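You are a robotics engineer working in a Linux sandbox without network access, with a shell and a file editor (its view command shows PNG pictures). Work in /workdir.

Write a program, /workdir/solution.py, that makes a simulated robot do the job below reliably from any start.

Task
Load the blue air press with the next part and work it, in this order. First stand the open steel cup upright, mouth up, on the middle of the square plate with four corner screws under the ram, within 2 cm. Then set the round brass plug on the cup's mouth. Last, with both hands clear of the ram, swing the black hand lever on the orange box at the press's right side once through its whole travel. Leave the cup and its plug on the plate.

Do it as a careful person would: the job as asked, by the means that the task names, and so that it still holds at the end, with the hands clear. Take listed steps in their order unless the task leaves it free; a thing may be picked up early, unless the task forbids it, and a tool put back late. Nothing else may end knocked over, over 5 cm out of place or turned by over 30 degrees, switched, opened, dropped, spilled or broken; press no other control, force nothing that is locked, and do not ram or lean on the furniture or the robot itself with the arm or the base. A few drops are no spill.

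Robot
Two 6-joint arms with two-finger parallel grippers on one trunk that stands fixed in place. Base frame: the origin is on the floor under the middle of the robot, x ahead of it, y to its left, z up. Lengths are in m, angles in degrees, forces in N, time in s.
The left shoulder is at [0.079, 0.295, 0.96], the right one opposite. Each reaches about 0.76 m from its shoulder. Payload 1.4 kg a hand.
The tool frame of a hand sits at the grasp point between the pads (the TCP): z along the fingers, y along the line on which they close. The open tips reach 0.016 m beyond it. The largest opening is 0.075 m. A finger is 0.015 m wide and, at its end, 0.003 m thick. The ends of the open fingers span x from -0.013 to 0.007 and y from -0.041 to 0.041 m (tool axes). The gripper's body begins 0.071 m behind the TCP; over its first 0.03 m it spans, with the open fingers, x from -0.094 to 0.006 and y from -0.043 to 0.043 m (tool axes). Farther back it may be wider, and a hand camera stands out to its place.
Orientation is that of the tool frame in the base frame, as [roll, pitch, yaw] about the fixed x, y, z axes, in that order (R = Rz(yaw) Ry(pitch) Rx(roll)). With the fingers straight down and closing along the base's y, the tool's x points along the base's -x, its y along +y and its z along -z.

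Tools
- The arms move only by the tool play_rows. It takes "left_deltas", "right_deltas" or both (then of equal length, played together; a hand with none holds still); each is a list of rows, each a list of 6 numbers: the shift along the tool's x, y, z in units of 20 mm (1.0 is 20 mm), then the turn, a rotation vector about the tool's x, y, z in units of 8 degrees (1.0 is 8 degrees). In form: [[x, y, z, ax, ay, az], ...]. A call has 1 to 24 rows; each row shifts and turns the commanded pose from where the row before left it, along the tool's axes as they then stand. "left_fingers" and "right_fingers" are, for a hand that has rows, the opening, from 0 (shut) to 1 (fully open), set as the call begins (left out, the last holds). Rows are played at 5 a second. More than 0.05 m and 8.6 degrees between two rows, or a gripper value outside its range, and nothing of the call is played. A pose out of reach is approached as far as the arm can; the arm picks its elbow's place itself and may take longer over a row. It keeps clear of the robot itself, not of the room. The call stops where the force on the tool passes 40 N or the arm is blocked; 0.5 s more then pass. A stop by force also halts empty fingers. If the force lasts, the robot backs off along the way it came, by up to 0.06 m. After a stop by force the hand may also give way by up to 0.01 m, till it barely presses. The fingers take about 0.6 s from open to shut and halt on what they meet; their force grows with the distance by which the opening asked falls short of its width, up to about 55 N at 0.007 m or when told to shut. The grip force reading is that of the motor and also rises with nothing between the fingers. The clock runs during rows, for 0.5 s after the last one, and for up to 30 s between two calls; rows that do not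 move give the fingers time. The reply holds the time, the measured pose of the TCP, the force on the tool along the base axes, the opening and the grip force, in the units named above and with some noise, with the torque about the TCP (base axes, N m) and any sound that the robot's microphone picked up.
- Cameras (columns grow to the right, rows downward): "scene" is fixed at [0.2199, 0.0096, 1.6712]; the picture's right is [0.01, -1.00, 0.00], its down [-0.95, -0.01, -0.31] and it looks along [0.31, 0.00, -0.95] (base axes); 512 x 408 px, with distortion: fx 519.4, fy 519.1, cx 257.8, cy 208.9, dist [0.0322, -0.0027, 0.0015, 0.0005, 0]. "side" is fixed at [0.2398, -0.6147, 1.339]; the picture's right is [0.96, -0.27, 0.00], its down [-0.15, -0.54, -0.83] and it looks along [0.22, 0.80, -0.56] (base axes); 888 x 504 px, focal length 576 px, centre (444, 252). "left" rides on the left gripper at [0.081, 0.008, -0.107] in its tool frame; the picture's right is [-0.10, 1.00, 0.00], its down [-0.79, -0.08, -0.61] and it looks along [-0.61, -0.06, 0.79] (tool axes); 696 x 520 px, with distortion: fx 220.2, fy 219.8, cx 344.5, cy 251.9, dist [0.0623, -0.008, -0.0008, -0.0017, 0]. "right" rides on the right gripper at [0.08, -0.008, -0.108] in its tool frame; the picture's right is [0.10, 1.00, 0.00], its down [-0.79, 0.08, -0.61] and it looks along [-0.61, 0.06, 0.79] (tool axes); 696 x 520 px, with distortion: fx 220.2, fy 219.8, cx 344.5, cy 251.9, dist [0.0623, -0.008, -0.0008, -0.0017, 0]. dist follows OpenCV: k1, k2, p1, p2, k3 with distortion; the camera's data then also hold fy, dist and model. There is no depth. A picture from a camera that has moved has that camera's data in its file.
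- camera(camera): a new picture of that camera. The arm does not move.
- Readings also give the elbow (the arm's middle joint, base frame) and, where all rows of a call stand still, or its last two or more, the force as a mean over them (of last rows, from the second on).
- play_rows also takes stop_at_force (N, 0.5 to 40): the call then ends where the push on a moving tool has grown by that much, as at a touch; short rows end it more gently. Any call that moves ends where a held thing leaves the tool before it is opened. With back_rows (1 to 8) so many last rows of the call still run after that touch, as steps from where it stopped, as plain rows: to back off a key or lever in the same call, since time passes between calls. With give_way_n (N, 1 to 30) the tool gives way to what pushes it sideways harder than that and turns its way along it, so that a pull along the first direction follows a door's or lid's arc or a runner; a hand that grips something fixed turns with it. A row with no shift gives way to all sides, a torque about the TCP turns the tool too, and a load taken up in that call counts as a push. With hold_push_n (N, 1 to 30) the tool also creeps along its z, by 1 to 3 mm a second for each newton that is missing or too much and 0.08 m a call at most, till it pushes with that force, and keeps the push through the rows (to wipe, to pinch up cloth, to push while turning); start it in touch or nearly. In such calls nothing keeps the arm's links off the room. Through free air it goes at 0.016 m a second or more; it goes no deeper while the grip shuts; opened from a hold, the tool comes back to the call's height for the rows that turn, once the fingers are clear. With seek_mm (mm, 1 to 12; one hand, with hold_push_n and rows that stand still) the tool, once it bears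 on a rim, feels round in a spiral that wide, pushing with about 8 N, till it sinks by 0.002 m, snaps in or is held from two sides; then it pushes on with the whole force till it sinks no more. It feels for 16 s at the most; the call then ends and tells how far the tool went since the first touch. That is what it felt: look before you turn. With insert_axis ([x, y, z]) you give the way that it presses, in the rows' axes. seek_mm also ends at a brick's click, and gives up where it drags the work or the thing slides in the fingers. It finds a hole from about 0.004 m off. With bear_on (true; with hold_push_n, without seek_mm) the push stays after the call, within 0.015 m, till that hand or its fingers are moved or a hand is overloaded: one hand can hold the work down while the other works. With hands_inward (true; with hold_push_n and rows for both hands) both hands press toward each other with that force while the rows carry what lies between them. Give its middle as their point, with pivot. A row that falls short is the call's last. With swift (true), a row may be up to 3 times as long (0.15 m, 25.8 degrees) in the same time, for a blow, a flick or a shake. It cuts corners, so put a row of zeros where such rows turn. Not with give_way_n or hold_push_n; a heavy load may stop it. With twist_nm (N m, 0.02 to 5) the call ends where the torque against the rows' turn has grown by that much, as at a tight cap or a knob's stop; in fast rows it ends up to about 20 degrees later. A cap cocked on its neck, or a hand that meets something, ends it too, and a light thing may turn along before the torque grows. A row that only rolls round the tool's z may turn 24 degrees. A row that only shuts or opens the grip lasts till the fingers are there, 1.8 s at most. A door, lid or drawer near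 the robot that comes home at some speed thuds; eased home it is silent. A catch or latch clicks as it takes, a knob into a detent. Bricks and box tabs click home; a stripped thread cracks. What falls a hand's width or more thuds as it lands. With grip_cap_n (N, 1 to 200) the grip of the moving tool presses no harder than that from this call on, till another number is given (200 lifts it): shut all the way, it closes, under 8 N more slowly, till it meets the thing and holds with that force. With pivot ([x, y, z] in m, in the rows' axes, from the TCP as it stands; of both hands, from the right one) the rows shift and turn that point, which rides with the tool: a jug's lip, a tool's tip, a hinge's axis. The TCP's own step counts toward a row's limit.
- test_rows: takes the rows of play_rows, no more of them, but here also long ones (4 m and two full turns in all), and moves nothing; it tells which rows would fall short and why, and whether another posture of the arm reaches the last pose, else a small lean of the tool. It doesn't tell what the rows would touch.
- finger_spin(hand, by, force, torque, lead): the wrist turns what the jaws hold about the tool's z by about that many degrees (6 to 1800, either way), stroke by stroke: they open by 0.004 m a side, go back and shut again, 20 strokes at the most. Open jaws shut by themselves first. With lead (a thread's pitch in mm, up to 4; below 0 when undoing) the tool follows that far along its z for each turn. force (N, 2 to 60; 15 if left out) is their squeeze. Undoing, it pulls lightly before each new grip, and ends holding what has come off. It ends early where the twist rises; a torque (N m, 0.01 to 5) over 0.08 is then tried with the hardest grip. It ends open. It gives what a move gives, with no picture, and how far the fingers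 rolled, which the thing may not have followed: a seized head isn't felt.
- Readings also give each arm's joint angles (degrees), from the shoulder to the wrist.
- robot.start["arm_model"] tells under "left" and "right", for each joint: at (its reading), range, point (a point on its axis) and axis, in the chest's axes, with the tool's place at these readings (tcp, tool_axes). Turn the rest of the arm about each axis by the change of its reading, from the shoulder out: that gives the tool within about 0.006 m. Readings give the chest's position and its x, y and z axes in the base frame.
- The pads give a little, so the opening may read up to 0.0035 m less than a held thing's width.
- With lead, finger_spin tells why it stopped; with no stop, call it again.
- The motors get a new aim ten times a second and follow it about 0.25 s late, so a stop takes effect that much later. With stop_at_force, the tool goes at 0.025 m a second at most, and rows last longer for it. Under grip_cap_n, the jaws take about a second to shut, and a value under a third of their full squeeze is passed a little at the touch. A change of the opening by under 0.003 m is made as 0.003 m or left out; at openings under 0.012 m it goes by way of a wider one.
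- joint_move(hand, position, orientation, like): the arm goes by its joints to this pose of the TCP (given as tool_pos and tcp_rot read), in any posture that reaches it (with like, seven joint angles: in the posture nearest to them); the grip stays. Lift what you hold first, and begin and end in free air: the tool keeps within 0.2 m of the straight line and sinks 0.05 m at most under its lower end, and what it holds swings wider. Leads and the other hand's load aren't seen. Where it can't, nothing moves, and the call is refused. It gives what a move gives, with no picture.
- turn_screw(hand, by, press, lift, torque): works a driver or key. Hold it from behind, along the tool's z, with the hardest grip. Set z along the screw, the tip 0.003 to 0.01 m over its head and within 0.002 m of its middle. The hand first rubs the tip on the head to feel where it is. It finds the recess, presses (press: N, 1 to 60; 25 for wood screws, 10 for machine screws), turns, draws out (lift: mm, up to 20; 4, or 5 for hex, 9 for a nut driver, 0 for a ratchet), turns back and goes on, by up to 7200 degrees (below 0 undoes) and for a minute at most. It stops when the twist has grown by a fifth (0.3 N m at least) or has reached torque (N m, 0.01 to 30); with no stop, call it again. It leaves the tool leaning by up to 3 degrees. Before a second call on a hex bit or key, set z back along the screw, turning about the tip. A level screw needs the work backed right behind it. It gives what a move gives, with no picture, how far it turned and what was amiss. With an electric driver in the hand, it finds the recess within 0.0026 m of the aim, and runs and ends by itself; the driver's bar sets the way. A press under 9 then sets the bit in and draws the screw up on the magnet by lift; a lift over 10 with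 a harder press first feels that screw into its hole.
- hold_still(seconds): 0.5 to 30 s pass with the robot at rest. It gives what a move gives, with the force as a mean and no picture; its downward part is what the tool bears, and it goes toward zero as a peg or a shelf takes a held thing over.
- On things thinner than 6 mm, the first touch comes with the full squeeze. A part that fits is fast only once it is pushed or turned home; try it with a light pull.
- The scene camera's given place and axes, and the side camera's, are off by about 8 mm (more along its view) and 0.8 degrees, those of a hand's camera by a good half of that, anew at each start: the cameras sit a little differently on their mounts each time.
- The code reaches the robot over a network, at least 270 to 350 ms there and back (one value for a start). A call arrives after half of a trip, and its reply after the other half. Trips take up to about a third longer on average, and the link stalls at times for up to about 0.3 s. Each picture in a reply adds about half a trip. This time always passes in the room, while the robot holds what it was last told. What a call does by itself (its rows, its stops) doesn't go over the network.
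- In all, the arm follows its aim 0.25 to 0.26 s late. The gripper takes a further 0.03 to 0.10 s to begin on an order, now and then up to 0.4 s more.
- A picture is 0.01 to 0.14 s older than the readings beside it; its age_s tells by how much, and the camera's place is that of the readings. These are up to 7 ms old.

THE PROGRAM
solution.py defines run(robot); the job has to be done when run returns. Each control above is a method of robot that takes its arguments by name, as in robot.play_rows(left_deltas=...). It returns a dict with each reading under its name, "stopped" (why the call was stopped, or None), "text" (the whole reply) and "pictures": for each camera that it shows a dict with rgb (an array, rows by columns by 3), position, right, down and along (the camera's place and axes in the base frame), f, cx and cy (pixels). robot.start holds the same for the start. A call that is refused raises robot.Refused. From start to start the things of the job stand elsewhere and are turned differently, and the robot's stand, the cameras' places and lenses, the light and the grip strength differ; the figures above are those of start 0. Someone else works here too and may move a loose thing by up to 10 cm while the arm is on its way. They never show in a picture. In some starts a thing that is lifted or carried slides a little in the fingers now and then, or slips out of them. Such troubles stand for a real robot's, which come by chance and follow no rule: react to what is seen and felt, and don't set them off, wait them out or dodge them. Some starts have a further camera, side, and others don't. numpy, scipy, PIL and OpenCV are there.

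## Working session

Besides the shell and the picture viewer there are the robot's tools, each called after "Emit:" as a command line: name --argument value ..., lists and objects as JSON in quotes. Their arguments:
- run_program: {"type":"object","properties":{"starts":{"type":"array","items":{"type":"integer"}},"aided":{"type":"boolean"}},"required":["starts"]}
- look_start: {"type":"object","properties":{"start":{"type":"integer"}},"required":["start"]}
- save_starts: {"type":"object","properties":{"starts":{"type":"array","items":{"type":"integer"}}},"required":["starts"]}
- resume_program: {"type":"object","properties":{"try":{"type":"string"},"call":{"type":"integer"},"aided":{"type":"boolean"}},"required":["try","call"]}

Start 0 reads:
time: 0.0
left_tool_pos: [0.3345, 0.2123, 0.9971]
left_tcp_rot: [-179.9, 0.8, 179.9]
left_ft_force: [0.1, 0.0, -0.3]
left_wrist_torque: [0.03, -0.02, -0.01]
left_finger_gap: 0.0751
left_grasp_force: 0.2
left_joint angles: [15.4, 12.1, 0.0, 87.1, 80.0, 90.1, 15.3]
left_elbow: [0.1331, 0.2801, 1.2179]
right_tool_pos: [0.2654, -0.0575, 0.9966]
right_tcp_rot: [179.7, -0.2, -179.8]
right_ft_force: [-0.8, -1.2, -0.4]
right_wrist_torque: [0.02, 0.05, -0.03]
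right_finger_gap: 0.0751
right_grasp_force: 0.0
right_joint angles: [44.0, 16.9, 0.0, 81.4, 81.7, 89.6, 43.9]
right_elbow: [0.129, -0.2329, 1.2129]
chest position: [0.0, -0.0, 0.9599]
chest axes: [[1.0, -0.0002, 0.0], [0.0002, 1.0, 0.0], [0.0, 0.0, 1.0]]
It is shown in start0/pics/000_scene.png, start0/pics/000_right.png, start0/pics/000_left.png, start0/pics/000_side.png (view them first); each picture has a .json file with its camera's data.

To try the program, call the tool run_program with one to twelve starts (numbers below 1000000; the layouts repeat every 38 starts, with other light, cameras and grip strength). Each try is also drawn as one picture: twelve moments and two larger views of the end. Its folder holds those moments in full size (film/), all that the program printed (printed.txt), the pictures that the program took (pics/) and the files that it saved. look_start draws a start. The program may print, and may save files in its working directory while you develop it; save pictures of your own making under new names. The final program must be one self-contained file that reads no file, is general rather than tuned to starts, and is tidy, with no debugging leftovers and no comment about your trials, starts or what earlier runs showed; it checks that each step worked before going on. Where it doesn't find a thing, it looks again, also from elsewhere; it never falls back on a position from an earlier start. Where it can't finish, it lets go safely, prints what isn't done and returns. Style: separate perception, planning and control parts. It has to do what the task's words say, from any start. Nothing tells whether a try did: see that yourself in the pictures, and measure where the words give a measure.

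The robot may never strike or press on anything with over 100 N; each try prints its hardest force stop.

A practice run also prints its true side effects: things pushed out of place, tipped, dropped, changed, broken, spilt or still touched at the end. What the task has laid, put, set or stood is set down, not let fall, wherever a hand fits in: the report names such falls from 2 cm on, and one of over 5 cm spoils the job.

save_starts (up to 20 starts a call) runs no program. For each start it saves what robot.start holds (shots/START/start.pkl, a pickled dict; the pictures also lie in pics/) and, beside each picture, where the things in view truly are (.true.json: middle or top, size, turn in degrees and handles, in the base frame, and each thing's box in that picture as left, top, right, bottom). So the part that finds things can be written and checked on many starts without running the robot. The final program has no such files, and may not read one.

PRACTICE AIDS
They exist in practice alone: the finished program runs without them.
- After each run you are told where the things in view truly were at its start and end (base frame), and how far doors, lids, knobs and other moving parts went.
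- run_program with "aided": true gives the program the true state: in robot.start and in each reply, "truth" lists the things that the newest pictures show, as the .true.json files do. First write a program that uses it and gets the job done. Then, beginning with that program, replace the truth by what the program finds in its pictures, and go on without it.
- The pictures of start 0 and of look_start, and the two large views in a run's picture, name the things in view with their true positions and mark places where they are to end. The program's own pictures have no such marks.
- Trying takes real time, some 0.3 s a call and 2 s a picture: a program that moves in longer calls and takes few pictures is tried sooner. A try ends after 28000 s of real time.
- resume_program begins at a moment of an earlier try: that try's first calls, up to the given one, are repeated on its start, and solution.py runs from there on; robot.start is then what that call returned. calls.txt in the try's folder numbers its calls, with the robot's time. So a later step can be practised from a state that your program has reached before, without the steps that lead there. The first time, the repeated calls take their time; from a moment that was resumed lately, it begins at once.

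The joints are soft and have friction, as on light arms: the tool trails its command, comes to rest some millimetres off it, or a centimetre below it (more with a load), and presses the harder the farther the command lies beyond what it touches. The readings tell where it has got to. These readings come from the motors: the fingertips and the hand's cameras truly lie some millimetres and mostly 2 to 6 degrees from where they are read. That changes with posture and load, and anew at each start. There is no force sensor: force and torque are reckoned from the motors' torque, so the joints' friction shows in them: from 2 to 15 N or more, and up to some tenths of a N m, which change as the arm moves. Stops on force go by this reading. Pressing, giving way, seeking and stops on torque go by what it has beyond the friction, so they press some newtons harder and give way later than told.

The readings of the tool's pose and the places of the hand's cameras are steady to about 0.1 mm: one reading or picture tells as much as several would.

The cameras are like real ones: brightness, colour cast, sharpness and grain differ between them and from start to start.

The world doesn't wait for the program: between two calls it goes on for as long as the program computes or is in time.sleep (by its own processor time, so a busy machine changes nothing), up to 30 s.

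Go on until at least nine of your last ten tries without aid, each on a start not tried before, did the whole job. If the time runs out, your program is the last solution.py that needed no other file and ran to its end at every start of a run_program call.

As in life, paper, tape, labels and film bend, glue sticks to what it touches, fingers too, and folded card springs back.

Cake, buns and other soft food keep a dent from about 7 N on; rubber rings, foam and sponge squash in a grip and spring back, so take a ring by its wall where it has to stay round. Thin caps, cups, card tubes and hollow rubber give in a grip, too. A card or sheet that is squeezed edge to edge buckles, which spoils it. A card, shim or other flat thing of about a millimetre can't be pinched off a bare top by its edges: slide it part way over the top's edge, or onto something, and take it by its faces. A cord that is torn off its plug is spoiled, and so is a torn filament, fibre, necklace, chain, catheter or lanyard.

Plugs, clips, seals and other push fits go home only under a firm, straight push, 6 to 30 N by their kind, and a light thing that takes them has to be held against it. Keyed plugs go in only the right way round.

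```bash
cd /workdir; ls -laR . | head -50; cat start0/pics/*.json; nproc; python3 -V; python3 -c "import cv2, scipy, numpy; print(cv2.__version__, scipy.__version__, numpy.__version__)"; pip list 2>/dev/null
```

```text
.:
total 16
drwxr-xr-x  4 agent agent 4096 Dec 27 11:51 .
drwxr-xr-x 22 root  root  4096 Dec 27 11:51 ..
drwxr-xr-x  2 agent agent 4096 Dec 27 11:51 pics
drwxr-xr-x  3 agent agent 4096 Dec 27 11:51 start0

./pics:
total 8
drwxr-xr-x 2 agent agent 4096 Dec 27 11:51 .
drwxr-xr-x 4 agent agent 4096 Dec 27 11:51 ..

./start0:
total 12
drwxr-xr-x 3 agent agent 4096 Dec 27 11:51 .
drwxr-xr-x 4 agent agent 4096 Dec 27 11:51 ..
drwxr-xr-x 2 agent agent 4096 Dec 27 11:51 pics

./start0/pics:
total 1884
drwxr-xr-x 2 agent agent   4096 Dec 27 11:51 .
drwxr-xr-x 3 agent agent   4096 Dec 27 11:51 ..
-rw-r--r-- 1 agent agent    275 Jan  1  1970 000_left.json
-rw-r--r-- 1 agent agent 491894 Jan  1  1970 000_left.png
-rw-r--r-- 1 agent agent    276 Jan  1  1970 000_right.json
-rw-r--r-- 1 agent agent 473105 Jan  1  1970 000_right.png
-rw-r--r-- 1 agent agent    271 Jan  1  1970 000_scene.json
-rw-r--r-- 1 agent agent 247494 Jan  1  1970 000_scene.png
-rw-r--r-- 1 agent agent    196 Jan  1  1970 000_side.json
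-rw-r--r-- 1 agent agent 681497 Jan  1  1970 000_side.png
{"position": [0.2519, 0.2208, 1.1032], "right": [0.0999, 0.995, -0.0024], "down": [0.7782, -0.0766, 0.6233], "along": [0.62, -0.0642, -0.782], "f": 220.2, "cx": 344.5, "cy": 251.9, "fy": 219.8, "dist": [0.0623, -0.008, -0.0008, -0.0017, 0], "model": "radial", "age_s": 0.027}{"position": [0.1863, -0.0652, 1.1043], "right": [-0.1001, 0.9949, 0.0045], "down": [0.789, 0.0766, 0.6096], "along": [0.6062, 0.0646, -0.7927], "f": 220.2, "cx": 344.5, "cy": 251.9, "fy": 219.8, "dist": [0.0623, -0.008, -0.0008, -0.0017, 0], "model": "radial", "age_s": 0.02}{"position": [0.2199, 0.0096, 1.6712], "right": [0.0054, -1.0, 0.0], "down": [-0.9499, -0.0052, -0.3124], "along": [0.3124, 0.0017, -0.95], "f": 519.4, "cx": 257.8, "cy": 208.9, "fy": 519.1, "dist": [0.0322, -0.0027, 0.0015, 0.0005, 0], "model": "radial", "age_s": 0.034}{"position": [0.2398, -0.6147, 1.339], "right": [0.9639, -0.2664, 0.0], "down": [-0.1488, -0.5383, -0.8295], "along": [0.221, 0.7995, -0.5585], "f": 576.1, "cx": 444.0, "cy": 252.0, "age_s": 0.03}2
Python 3.13.15
4.12.0 1.16.1 2.3.5
```

View /workdir/start0/pics/000_scene.png

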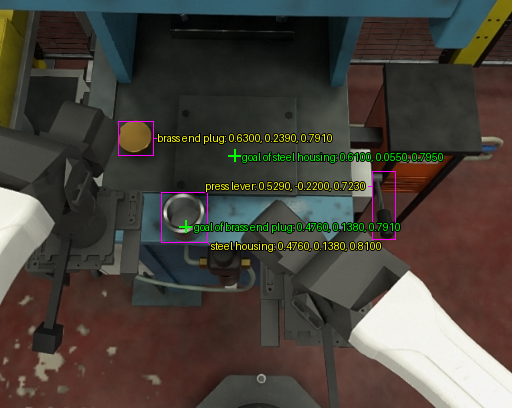

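View /workdir/start0/pics/000_side.png

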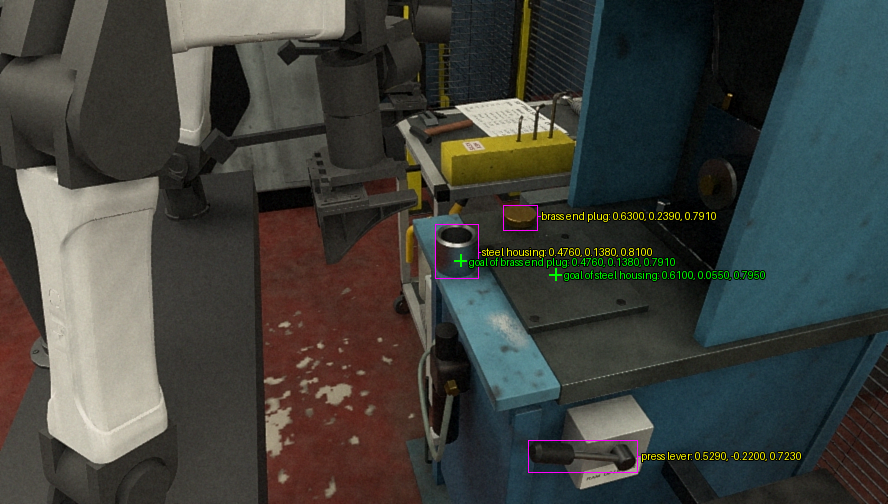

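View /workdir/start0/pics/000_left.png

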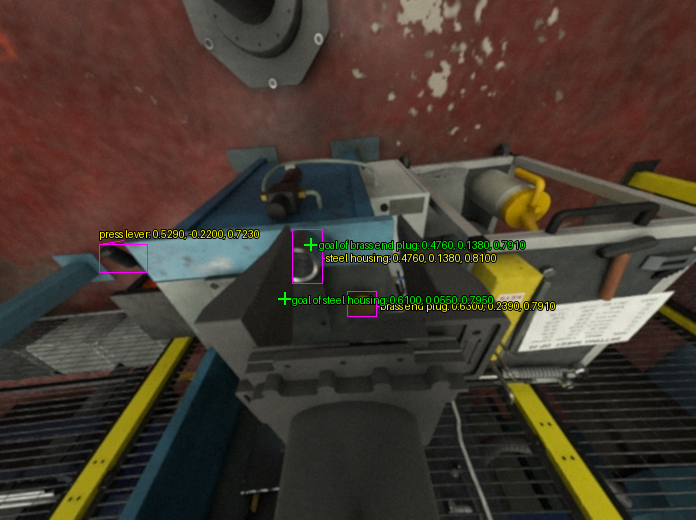

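View /workdir/start0/pics/000_right.png

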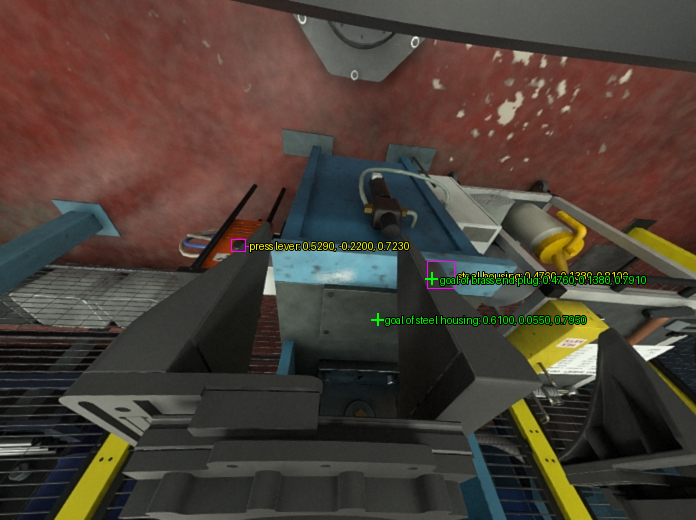

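Emit:
save_starts --starts '[0,1,2,3,4,5,6,7,8,9,10,11,12,13,14,15,16,17,18,19]'

```text
shots/0: start.pkl, pics/000_scene.true.json, pics/000_right.true.json, pics/000_left.true.json, pics/000_side.true.json
shots/1: start.pkl, pics/000_scene.true.json, pics/000_right.true.json, pics/000_left.true.json, pics/000_side.true.json
shots/2: start.pkl, pics/000_scene.true.json, pics/000_right.true.json, pics/000_left.true.json, pics/000_side.true.json
shots/3: start.pkl, pics/000_scene.true.json, pics/000_right.true.json, pics/000_left.true.json, pics/000_side.true.json
shots/4: start.pkl, pics/000_scene.true.json, pics/000_right.true.json, pics/000_left.true.json, pics/000_side.true.json
shots/5: start.pkl, pics/000_scene.true.json, pics/000_right.true.json, pics/000_left.true.json, pics/000_side.true.json
shots/6: start.pkl, pics/000_scene.true.json, pics/000_right.true.json, pics/000_left.true.json, pics/000_side.true.json
shots/7: start.pkl, pics/000_scene.true.json, pics/000_right.true.json, pics/000_left.true.json, pics/000_side.true.json
shots/8: start.pkl, pics/000_scene.true.json, pics/000_right.true.json, pics/000_left.true.json, pics/000_side.true.json
shots/9: start.pkl, pics/000_scene.true.json, pics/000_right.true.json, pics/000_left.true.json, pics/000_side.true.json
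shots/10: start.pkl, pics/000_scene.true.json, pics/000_right.true.json, pics/000_left.true.json, pics/000_side.true.json
shots/11: start.pkl, pics/000_scene.true.json, pics/000_right.true.json, pics/000_left.true.json, pics/000_side.true.json
shots/12: start.pkl, pics/000_scene.true.json, pics/000_right.true.json, pics/000_left.true.json, pics/000_side.true.json
shots/13: start.pkl, pics/000_scene.true.json, pics/000_right.true.json, pics/000_left.true.json, pics/000_side.true.json
shots/14: start.pkl, pics/000_scene.true.json, pics/000_right.true.json, pics/000_left.true.json, pics/000_side.true.json
shots/15: start.pkl, pics/000_scene.true.json, pics/000_right.true.json, pics/000_left.true.json, pics/000_side.true.json
shots/16: start.pkl, pics/000_scene.true.json, pics/000_right.true.json, pics/000_left.true.json, pics/000_side.true.json
shots/17: start.pkl, pics/000_scene.true.json, pics/000_right.true.json, pics/000_left.true.json, pics/000_side.true.json
shots/18: start.pkl, pics/000_scene.true.json, pics/000_right.true.json, pics/000_left.true.json, pics/000_side.true.json
shots/19: start.pkl, pics/000_scene.true.json, pics/000_right.true.json, pics/000_left.true.json, pics/000_side.true.json
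```

Emit:
save_starts --starts '[20,21,22,23,24,25,26,27,28,29,30,31,32,33,34,35,36,37,38,39]'

```text
shots/20: start.pkl, pics/000_scene.true.json, pics/000_right.true.json, pics/000_left.true.json, pics/000_side.true.json
shots/21: start.pkl, pics/000_scene.true.json, pics/000_right.true.json, pics/000_left.true.json, pics/000_side.true.json
shots/22: start.pkl, pics/000_scene.true.json, pics/000_right.true.json, pics/000_left.true.json, pics/000_side.true.json
shots/23: start.pkl, pics/000_scene.true.json, pics/000_right.true.json, pics/000_left.true.json, pics/000_side.true.json
shots/24: start.pkl, pics/000_scene.true.json, pics/000_right.true.json, pics/000_left.true.json, pics/000_side.true.json
shots/25: start.pkl, pics/000_scene.true.json, pics/000_right.true.json, pics/000_left.true.json, pics/000_side.true.json
shots/26: start.pkl, pics/000_scene.true.json, pics/000_right.true.json, pics/000_left.true.json, pics/000_side.true.json
shots/27: start.pkl, pics/000_scene.true.json, pics/000_right.true.json, pics/000_left.true.json, pics/000_side.true.json
shots/28: start.pkl, pics/000_scene.true.json, pics/000_right.true.json, pics/000_left.true.json, pics/000_side.true.json
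shots/29: start.pkl, pics/000_scene.true.json, pics/000_right.true.json, pics/000_left.true.json, pics/000_side.true.json
shots/30: start.pkl, pics/000_scene.true.json, pics/000_right.true.json, pics/000_left.true.json, pics/000_side.true.json
shots/31: start.pkl, pics/000_scene.true.json, pics/000_right.true.json, pics/000_left.true.json, pics/000_side.true.json
shots/32: start.pkl, pics/000_scene.true.json, pics/000_right.true.json, pics/000_left.true.json, pics/000_side.true.json
shots/33: start.pkl, pics/000_scene.true.json, pics/000_right.true.json, pics/000_left.true.json, pics/000_side.true.json
shots/34: start.pkl, pics/000_scene.true.json, pics/000_right.true.json, pics/000_left.true.json, pics/000_side.true.json
shots/35: start.pkl, pics/000_scene.true.json, pics/000_right.true.json, pics/000_left.true.json, pics/000_side.true.json
shots/36: start.pkl, pics/000_scene.true.json, pics/000_right.true.json, pics/000_left.true.json, pics/000_side.true.json
shots/37: start.pkl, pics/000_scene.true.json, pics/000_right.true.json, pics/000_left.true.json, pics/000_side.true.json
shots/38: start.pkl, pics/000_scene.true.json, pics/000_right.true.json, pics/000_left.true.json, pics/000_side.true.json
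shots/39: start.pkl, pics/000_scene.true.json, pics/000_right.true.json, pics/000_left.true.json, pics/000_side.true.json
```

```bash
cd /workdir; ls shots/0 shots/0/pics; cat shots/0/pics/*.true.json; python3 -c "
import pickle, numpy as np
s=pickle.load(open('shots/0/start.pkl','rb'))
for k,v in s.items():
    if k=='pictures':
        for c,p in v.items(): print(c,{a:(b if a!='rgb' else b.shape) for a,b in p.items()})
    else: print(k,v)
"
```

```text
shots/0:
pics
start.pkl

shots/0/pics:
000_left.json
000_left.png
000_left.true.json
000_right.json
000_right.png
000_right.true.json
000_scene.json
000_scene.png
000_scene.true.json
000_side.json
000_side.png
000_side.true.json
{"time_s": 0.0, "things": [{"name": "steel housing", "centre": [0.476, 0.138, 0.81], "size": [0.07, 0.07, 0.06], "yaw": 150.0, "tilt": 0, "foot_top_z": [0.78, 0.84], "box": [292, 229, 322, 283]}, {"name": "press bolster", "top": [0.61, 0.055, 0.795], "size": [0.12, 0.12], "yaw": -90.0}, {"name": "brass end plug", "centre": [0.63, 0.239, 0.791], "size": [0.062, 0.062, 0.022], "yaw": -90.0, "tilt": 0, "foot_top_z": [0.78, 0.802], "box": [347, 291, 376, 316]}, {"name": "press lever", "centre": [0.529, -0.22, 0.723], "handles": [[0.491, -0.22, 0.741]], "moves": "turns", "axis": [0.0, -1.0, 0.0], "pivot": [0.6, -0.22, 0.69], "now": -25.0, "shut_open": [-25.0, 25.0], "box": [99, 244, 147, 272]}]}{"time_s": 0.0, "things": [{"name": "steel housing", "centre": [0.476, 0.138, 0.81], "size": [0.07, 0.07, 0.06], "yaw": 150.0, "tilt": 0, "foot_top_z": [0.78, 0.84], "box": [427, 261, 454, 288]}, {"name": "press bolster", "top": [0.61, 0.055, 0.795], "size": [0.12, 0.12], "yaw": -90.0}, {"name": "brass end plug", "centre": [0.63, 0.239, 0.791], "size": [0.062, 0.062, 0.022], "yaw": -90.0, "tilt": 0, "foot_top_z":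 [0.78, 0.802]}, {"name": "press lever", "centre": [0.529, -0.22, 0.723], "handles": [[0.491, -0.22, 0.741]], "moves": "turns", "axis": [0.0, -1.0, 0.0], "pivot": [0.6, -0.22, 0.69], "now": -25.0, "shut_open": [-25.0, 25.0], "box": [231, 239, 245, 251]}]}{"time_s": 0.0, "things": [{"name": "steel housing", "centre": [0.476, 0.138, 0.81], "size": [0.07, 0.07, 0.06], "yaw": 150.0, "tilt": 0, "foot_top_z": [0.78, 0.84], "box": [161, 192, 207, 242]}, {"name": "press bolster", "top": [0.61, 0.055, 0.795], "size": [0.12, 0.12], "yaw": -90.0}, {"name": "brass end plug", "centre": [0.63, 0.239, 0.791], "size": [0.062, 0.062, 0.022], "yaw": -90.0, "tilt": 0, "foot_top_z": [0.78, 0.802], "box": [118, 121, 153, 155]}, {"name": "press lever", "centre": [0.529, -0.22, 0.723], "handles": [[0.491, -0.22, 0.741]], "moves": "turns", "axis": [0.0, -1.0, 0.0], "pivot": [0.6, -0.22, 0.69], "now": -25.0, "shut_open": [-25.0, 25.0], "box": [372, 171, 395, 239]}]}{"time_s": 0.0, "things": [{"name": "steel housing", "centre": [0.476, 0.138, 0.81], "size": [0.07, 0.07, 0.06], "yaw": 150.0, "tilt": 0, "foot_top_z": [0.78, 0.84], "box": [435, 224, 478, 278]}, {"name": "press bolster", "top": [0.61, 0.055, 0.795], "size": [0.12, 0.12], "yaw": -90.0}, {"name": "brass end plug", "centre": [0.63, 0.239, 0.791], "size": [0.062, 0.062, 0.022], "yaw": -90.0, "tilt": 0, "foot_top_z": [0.78, 0.802], "box": [503, 205, 537, 230]}, {"name": "press lever", "centre": [0.529, -0.22, 0.723], "handles": [[0.491, -0.22, 0.741]], "moves": "turns", "axis": [0.0, -1.0, 0.0], "pivot": [0.6, -0.22, 0.69], "now": -25.0, "shut_open": [-25.0, 25.0], "box": [528, 440, 637, 472]}]}stopped None
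text time: 0.0
left_tool_pos: [0.3345, 0.2123, 0.9971]
left_tcp_rot: [-179.9, 0.8, 179.9]
left_ft_force: [0.1, 0.0, -0.3]
left_wrist_torque: [0.03, -0.02, -0.01]
left_finger_gap: 0.0751
left_grasp_force: 0.2
left_joint angles: [15.4, 12.1, 0.0, 87.1, 80.0, 90.1, 15.3]
left_elbow: [0.1331, 0.2801, 1.2179]
right_tool_pos: [0.2654, -0.0575, 0.9966]
right_tcp_rot: [179.7, -0.2, -179.8]
right_ft_force: [-0.8, -1.2, -0.4]
right_wrist_torque: [0.02, 0.05, -0.03]
right_finger_gap: 0.0751
right_grasp_force: 0.0
right_joint angles: [44.0, 16.9, 0.0, 81.4, 81.7, 89.6, 43.9]
right_elbow: [0.129, -0.2329, 1.2129]
chest position: [0.0, -0.0, 0.9599]
chest axes: [[1.0, -0.0002, 0.0], [0.0002, 1.0, 0.0], [0.0, 0.0, 1.0]]
time 0.0
left_tool_pos [0.3345, 0.2123, 0.9971]
left_tcp_rot [-179.9, 0.8, 179.9]
left_ft_force [0.1, 0.0, -0.3]
left_wrist_torque [0.03, -0.02, -0.01]
left_finger_gap 0.0751
left_grasp_force 0.2
left_joint angles [15.4, 12.1, 0.0, 87.1, 80.0, 90.1, 15.3]
left_elbow [0.1331, 0.2801, 1.2179]
right_tool_pos [0.2654, -0.0575, 0.9966]
right_tcp_rot [179.7, -0.2, -179.8]
right_ft_force [-0.8, -1.2, -0.4]
right_wrist_torque [0.02, 0.05, -0.03]
right_finger_gap 0.0751
right_grasp_force 0.0
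right_joint angles [44.0, 16.9, 0.0, 81.4, 81.7, 89.6, 43.9]
right_elbow [0.129, -0.2329, 1.2129]
chest position [0.0, -0.0, 0.9599]
chest axes [[1.0, -0.0002, 0.0], [0.0002, 1.0, 0.0], [0.0, 0.0, 1.0]]
scene {'position': array([0.2199, 0.0096, 1.6712]), 'right': array([ 0.0054, -1.    ,  0.    ]), 'down': array([-0.9499, -0.0052, -0.3124]), 'along': array([ 0.3124,  0.0017, -0.95  ]), 'f': 519.4, 'cx': 257.8, 'cy': 208.9, 'fy': 519.1, 'dist': array([ 0.0322, -0.0027,  0.0015,  0.0005,  0.    ]), 'model': 'radial', 'age_s': 0.034, 'rgb': (408, 512, 3)}
right {'position': array([ 0.1863, -0.0652,  1.1043]), 'right': array([-0.1001,  0.9949,  0.0045]), 'down': array([0.789 , 0.0766, 0.6096]), 'along': array([ 0.6062,  0.0646, -0.7927]), 'f': 220.2, 'cx': 344.5, 'cy': 251.9, 'fy': 219.8, 'dist': array([ 0.0623, -0.008 , -0.0008, -0.0017,  0.    ]), 'model': 'radial', 'age_s': 0.02, 'rgb': (520, 696, 3)}
left {'position': array([0.2519, 0.2208, 1.1032]), 'right': array([ 0.0999,  0.995 , -0.0024]), 'down': array([ 0.7782, -0.0766,  0.6233]), 'along': array([ 0.62  , -0.0642, -0.782 ]), 'f': 220.2, 'cx': 344.5, 'cy': 251.9, 'fy': 219.8, 'dist': array([ 0.0623, -0.008 , -0.0008, -0.0017,  0.    ]), 'model': 'radial', 'age_s': 0.027, 'rgb': (520, 696, 3)}
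side {'position': array([ 0.2398, -0.6147,  1.339 ]), 'right': array([ 0.9639, -0.2664,  0.    ]), 'down': array([-0.1488, -0.5383, -0.8295]), 'along': array([ 0.221 ,  0.7995, -0.5585]), 'f': 576.1, 'cx': 444.0, 'cy': 252.0, 'age_s': 0.03, 'rgb': (504, 888, 3)}
arm_model {'left': {'at': [15.45, 12.15, 0.0, 87.09, 79.98, 90.07, 15.34], 'range': [[-148.0, 173.0], [-88.0, 118.0], [0.0, 0.0], [2.0, 175.0], [-88.0, 88.0], [2.0, 178.0], [-118.0, 118.0]], 'point': [[0.06, 0.3, -0.0409], [0.0793, 0.2946, 0.0], [0.0793, 0.2946, 0.0], [0.1328, 0.2799, 0.2581], [0.3752, 0.2129, 0.278], [0.4142, 0.2021, 0.2045], [0.3766, 0.2126, 0.1687]], 'axis': [[0.0, 0.0, -1.0], [0.2663, 0.9639, 0.0], [0.0, 0.0, 0.0], [0.2663, 0.9639, 0.0], [0.2663, 0.9639, 0.0], [0.9638, -0.2663, 0.0137], [-0.0135, 0.0025, 0.9999]], 'slides': [False, False, False, False, False, False, False], 'tcp': [0.3344, 0.2123, 0.0371], 'tool_axes': [[-0.9999, 0.0019, -0.0135], [0.0019, 1.0, -0.0025], [0.0135, -0.0025, -0.9999]]}, 'right': {'at': [44.04, 16.9, 0.0, 81.38, 81.66, 89.62, 43.86], 'range': [[-148.0, 173.0], [-88.0, 118.0], [0.0, 0.0], [2.0, 175.0], [-88.0, 88.0], [2.0, 178.0], [-118.0, 118.0]], 'point': [[0.06, -0.3, -0.0409], [0.0744, -0.2861, 0.0], [0.0744, -0.2861, 0.0], [0.1295, -0.2327, 0.2526], [0.31, -0.0582, 0.2767], [0.3385, -0.0307, 0.2027], [0.3099, -0.0579, 0.1674]], 'axis': [[0.0, 0.0, 1.0], [-0.6952, 0.7188, 0.0], [0.0, 0.0, 0.0], [-0.6952, 0.7188, 0.0], [-0.6952, 0.7188, 0.0], [-0.7188, -0.6952, -0.001], [-0.0039, 0.0055, -1.0]], 'slides': [False, False, False, False, False, False, False], 'tcp': [0.2654, -0.0574, 0.0366], 'tool_axes': [[-1.0, -0.0032, 0.0039], [-0.0032, 1.0, 0.0055], [-0.0039, 0.0055, -1.0]]}}
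```

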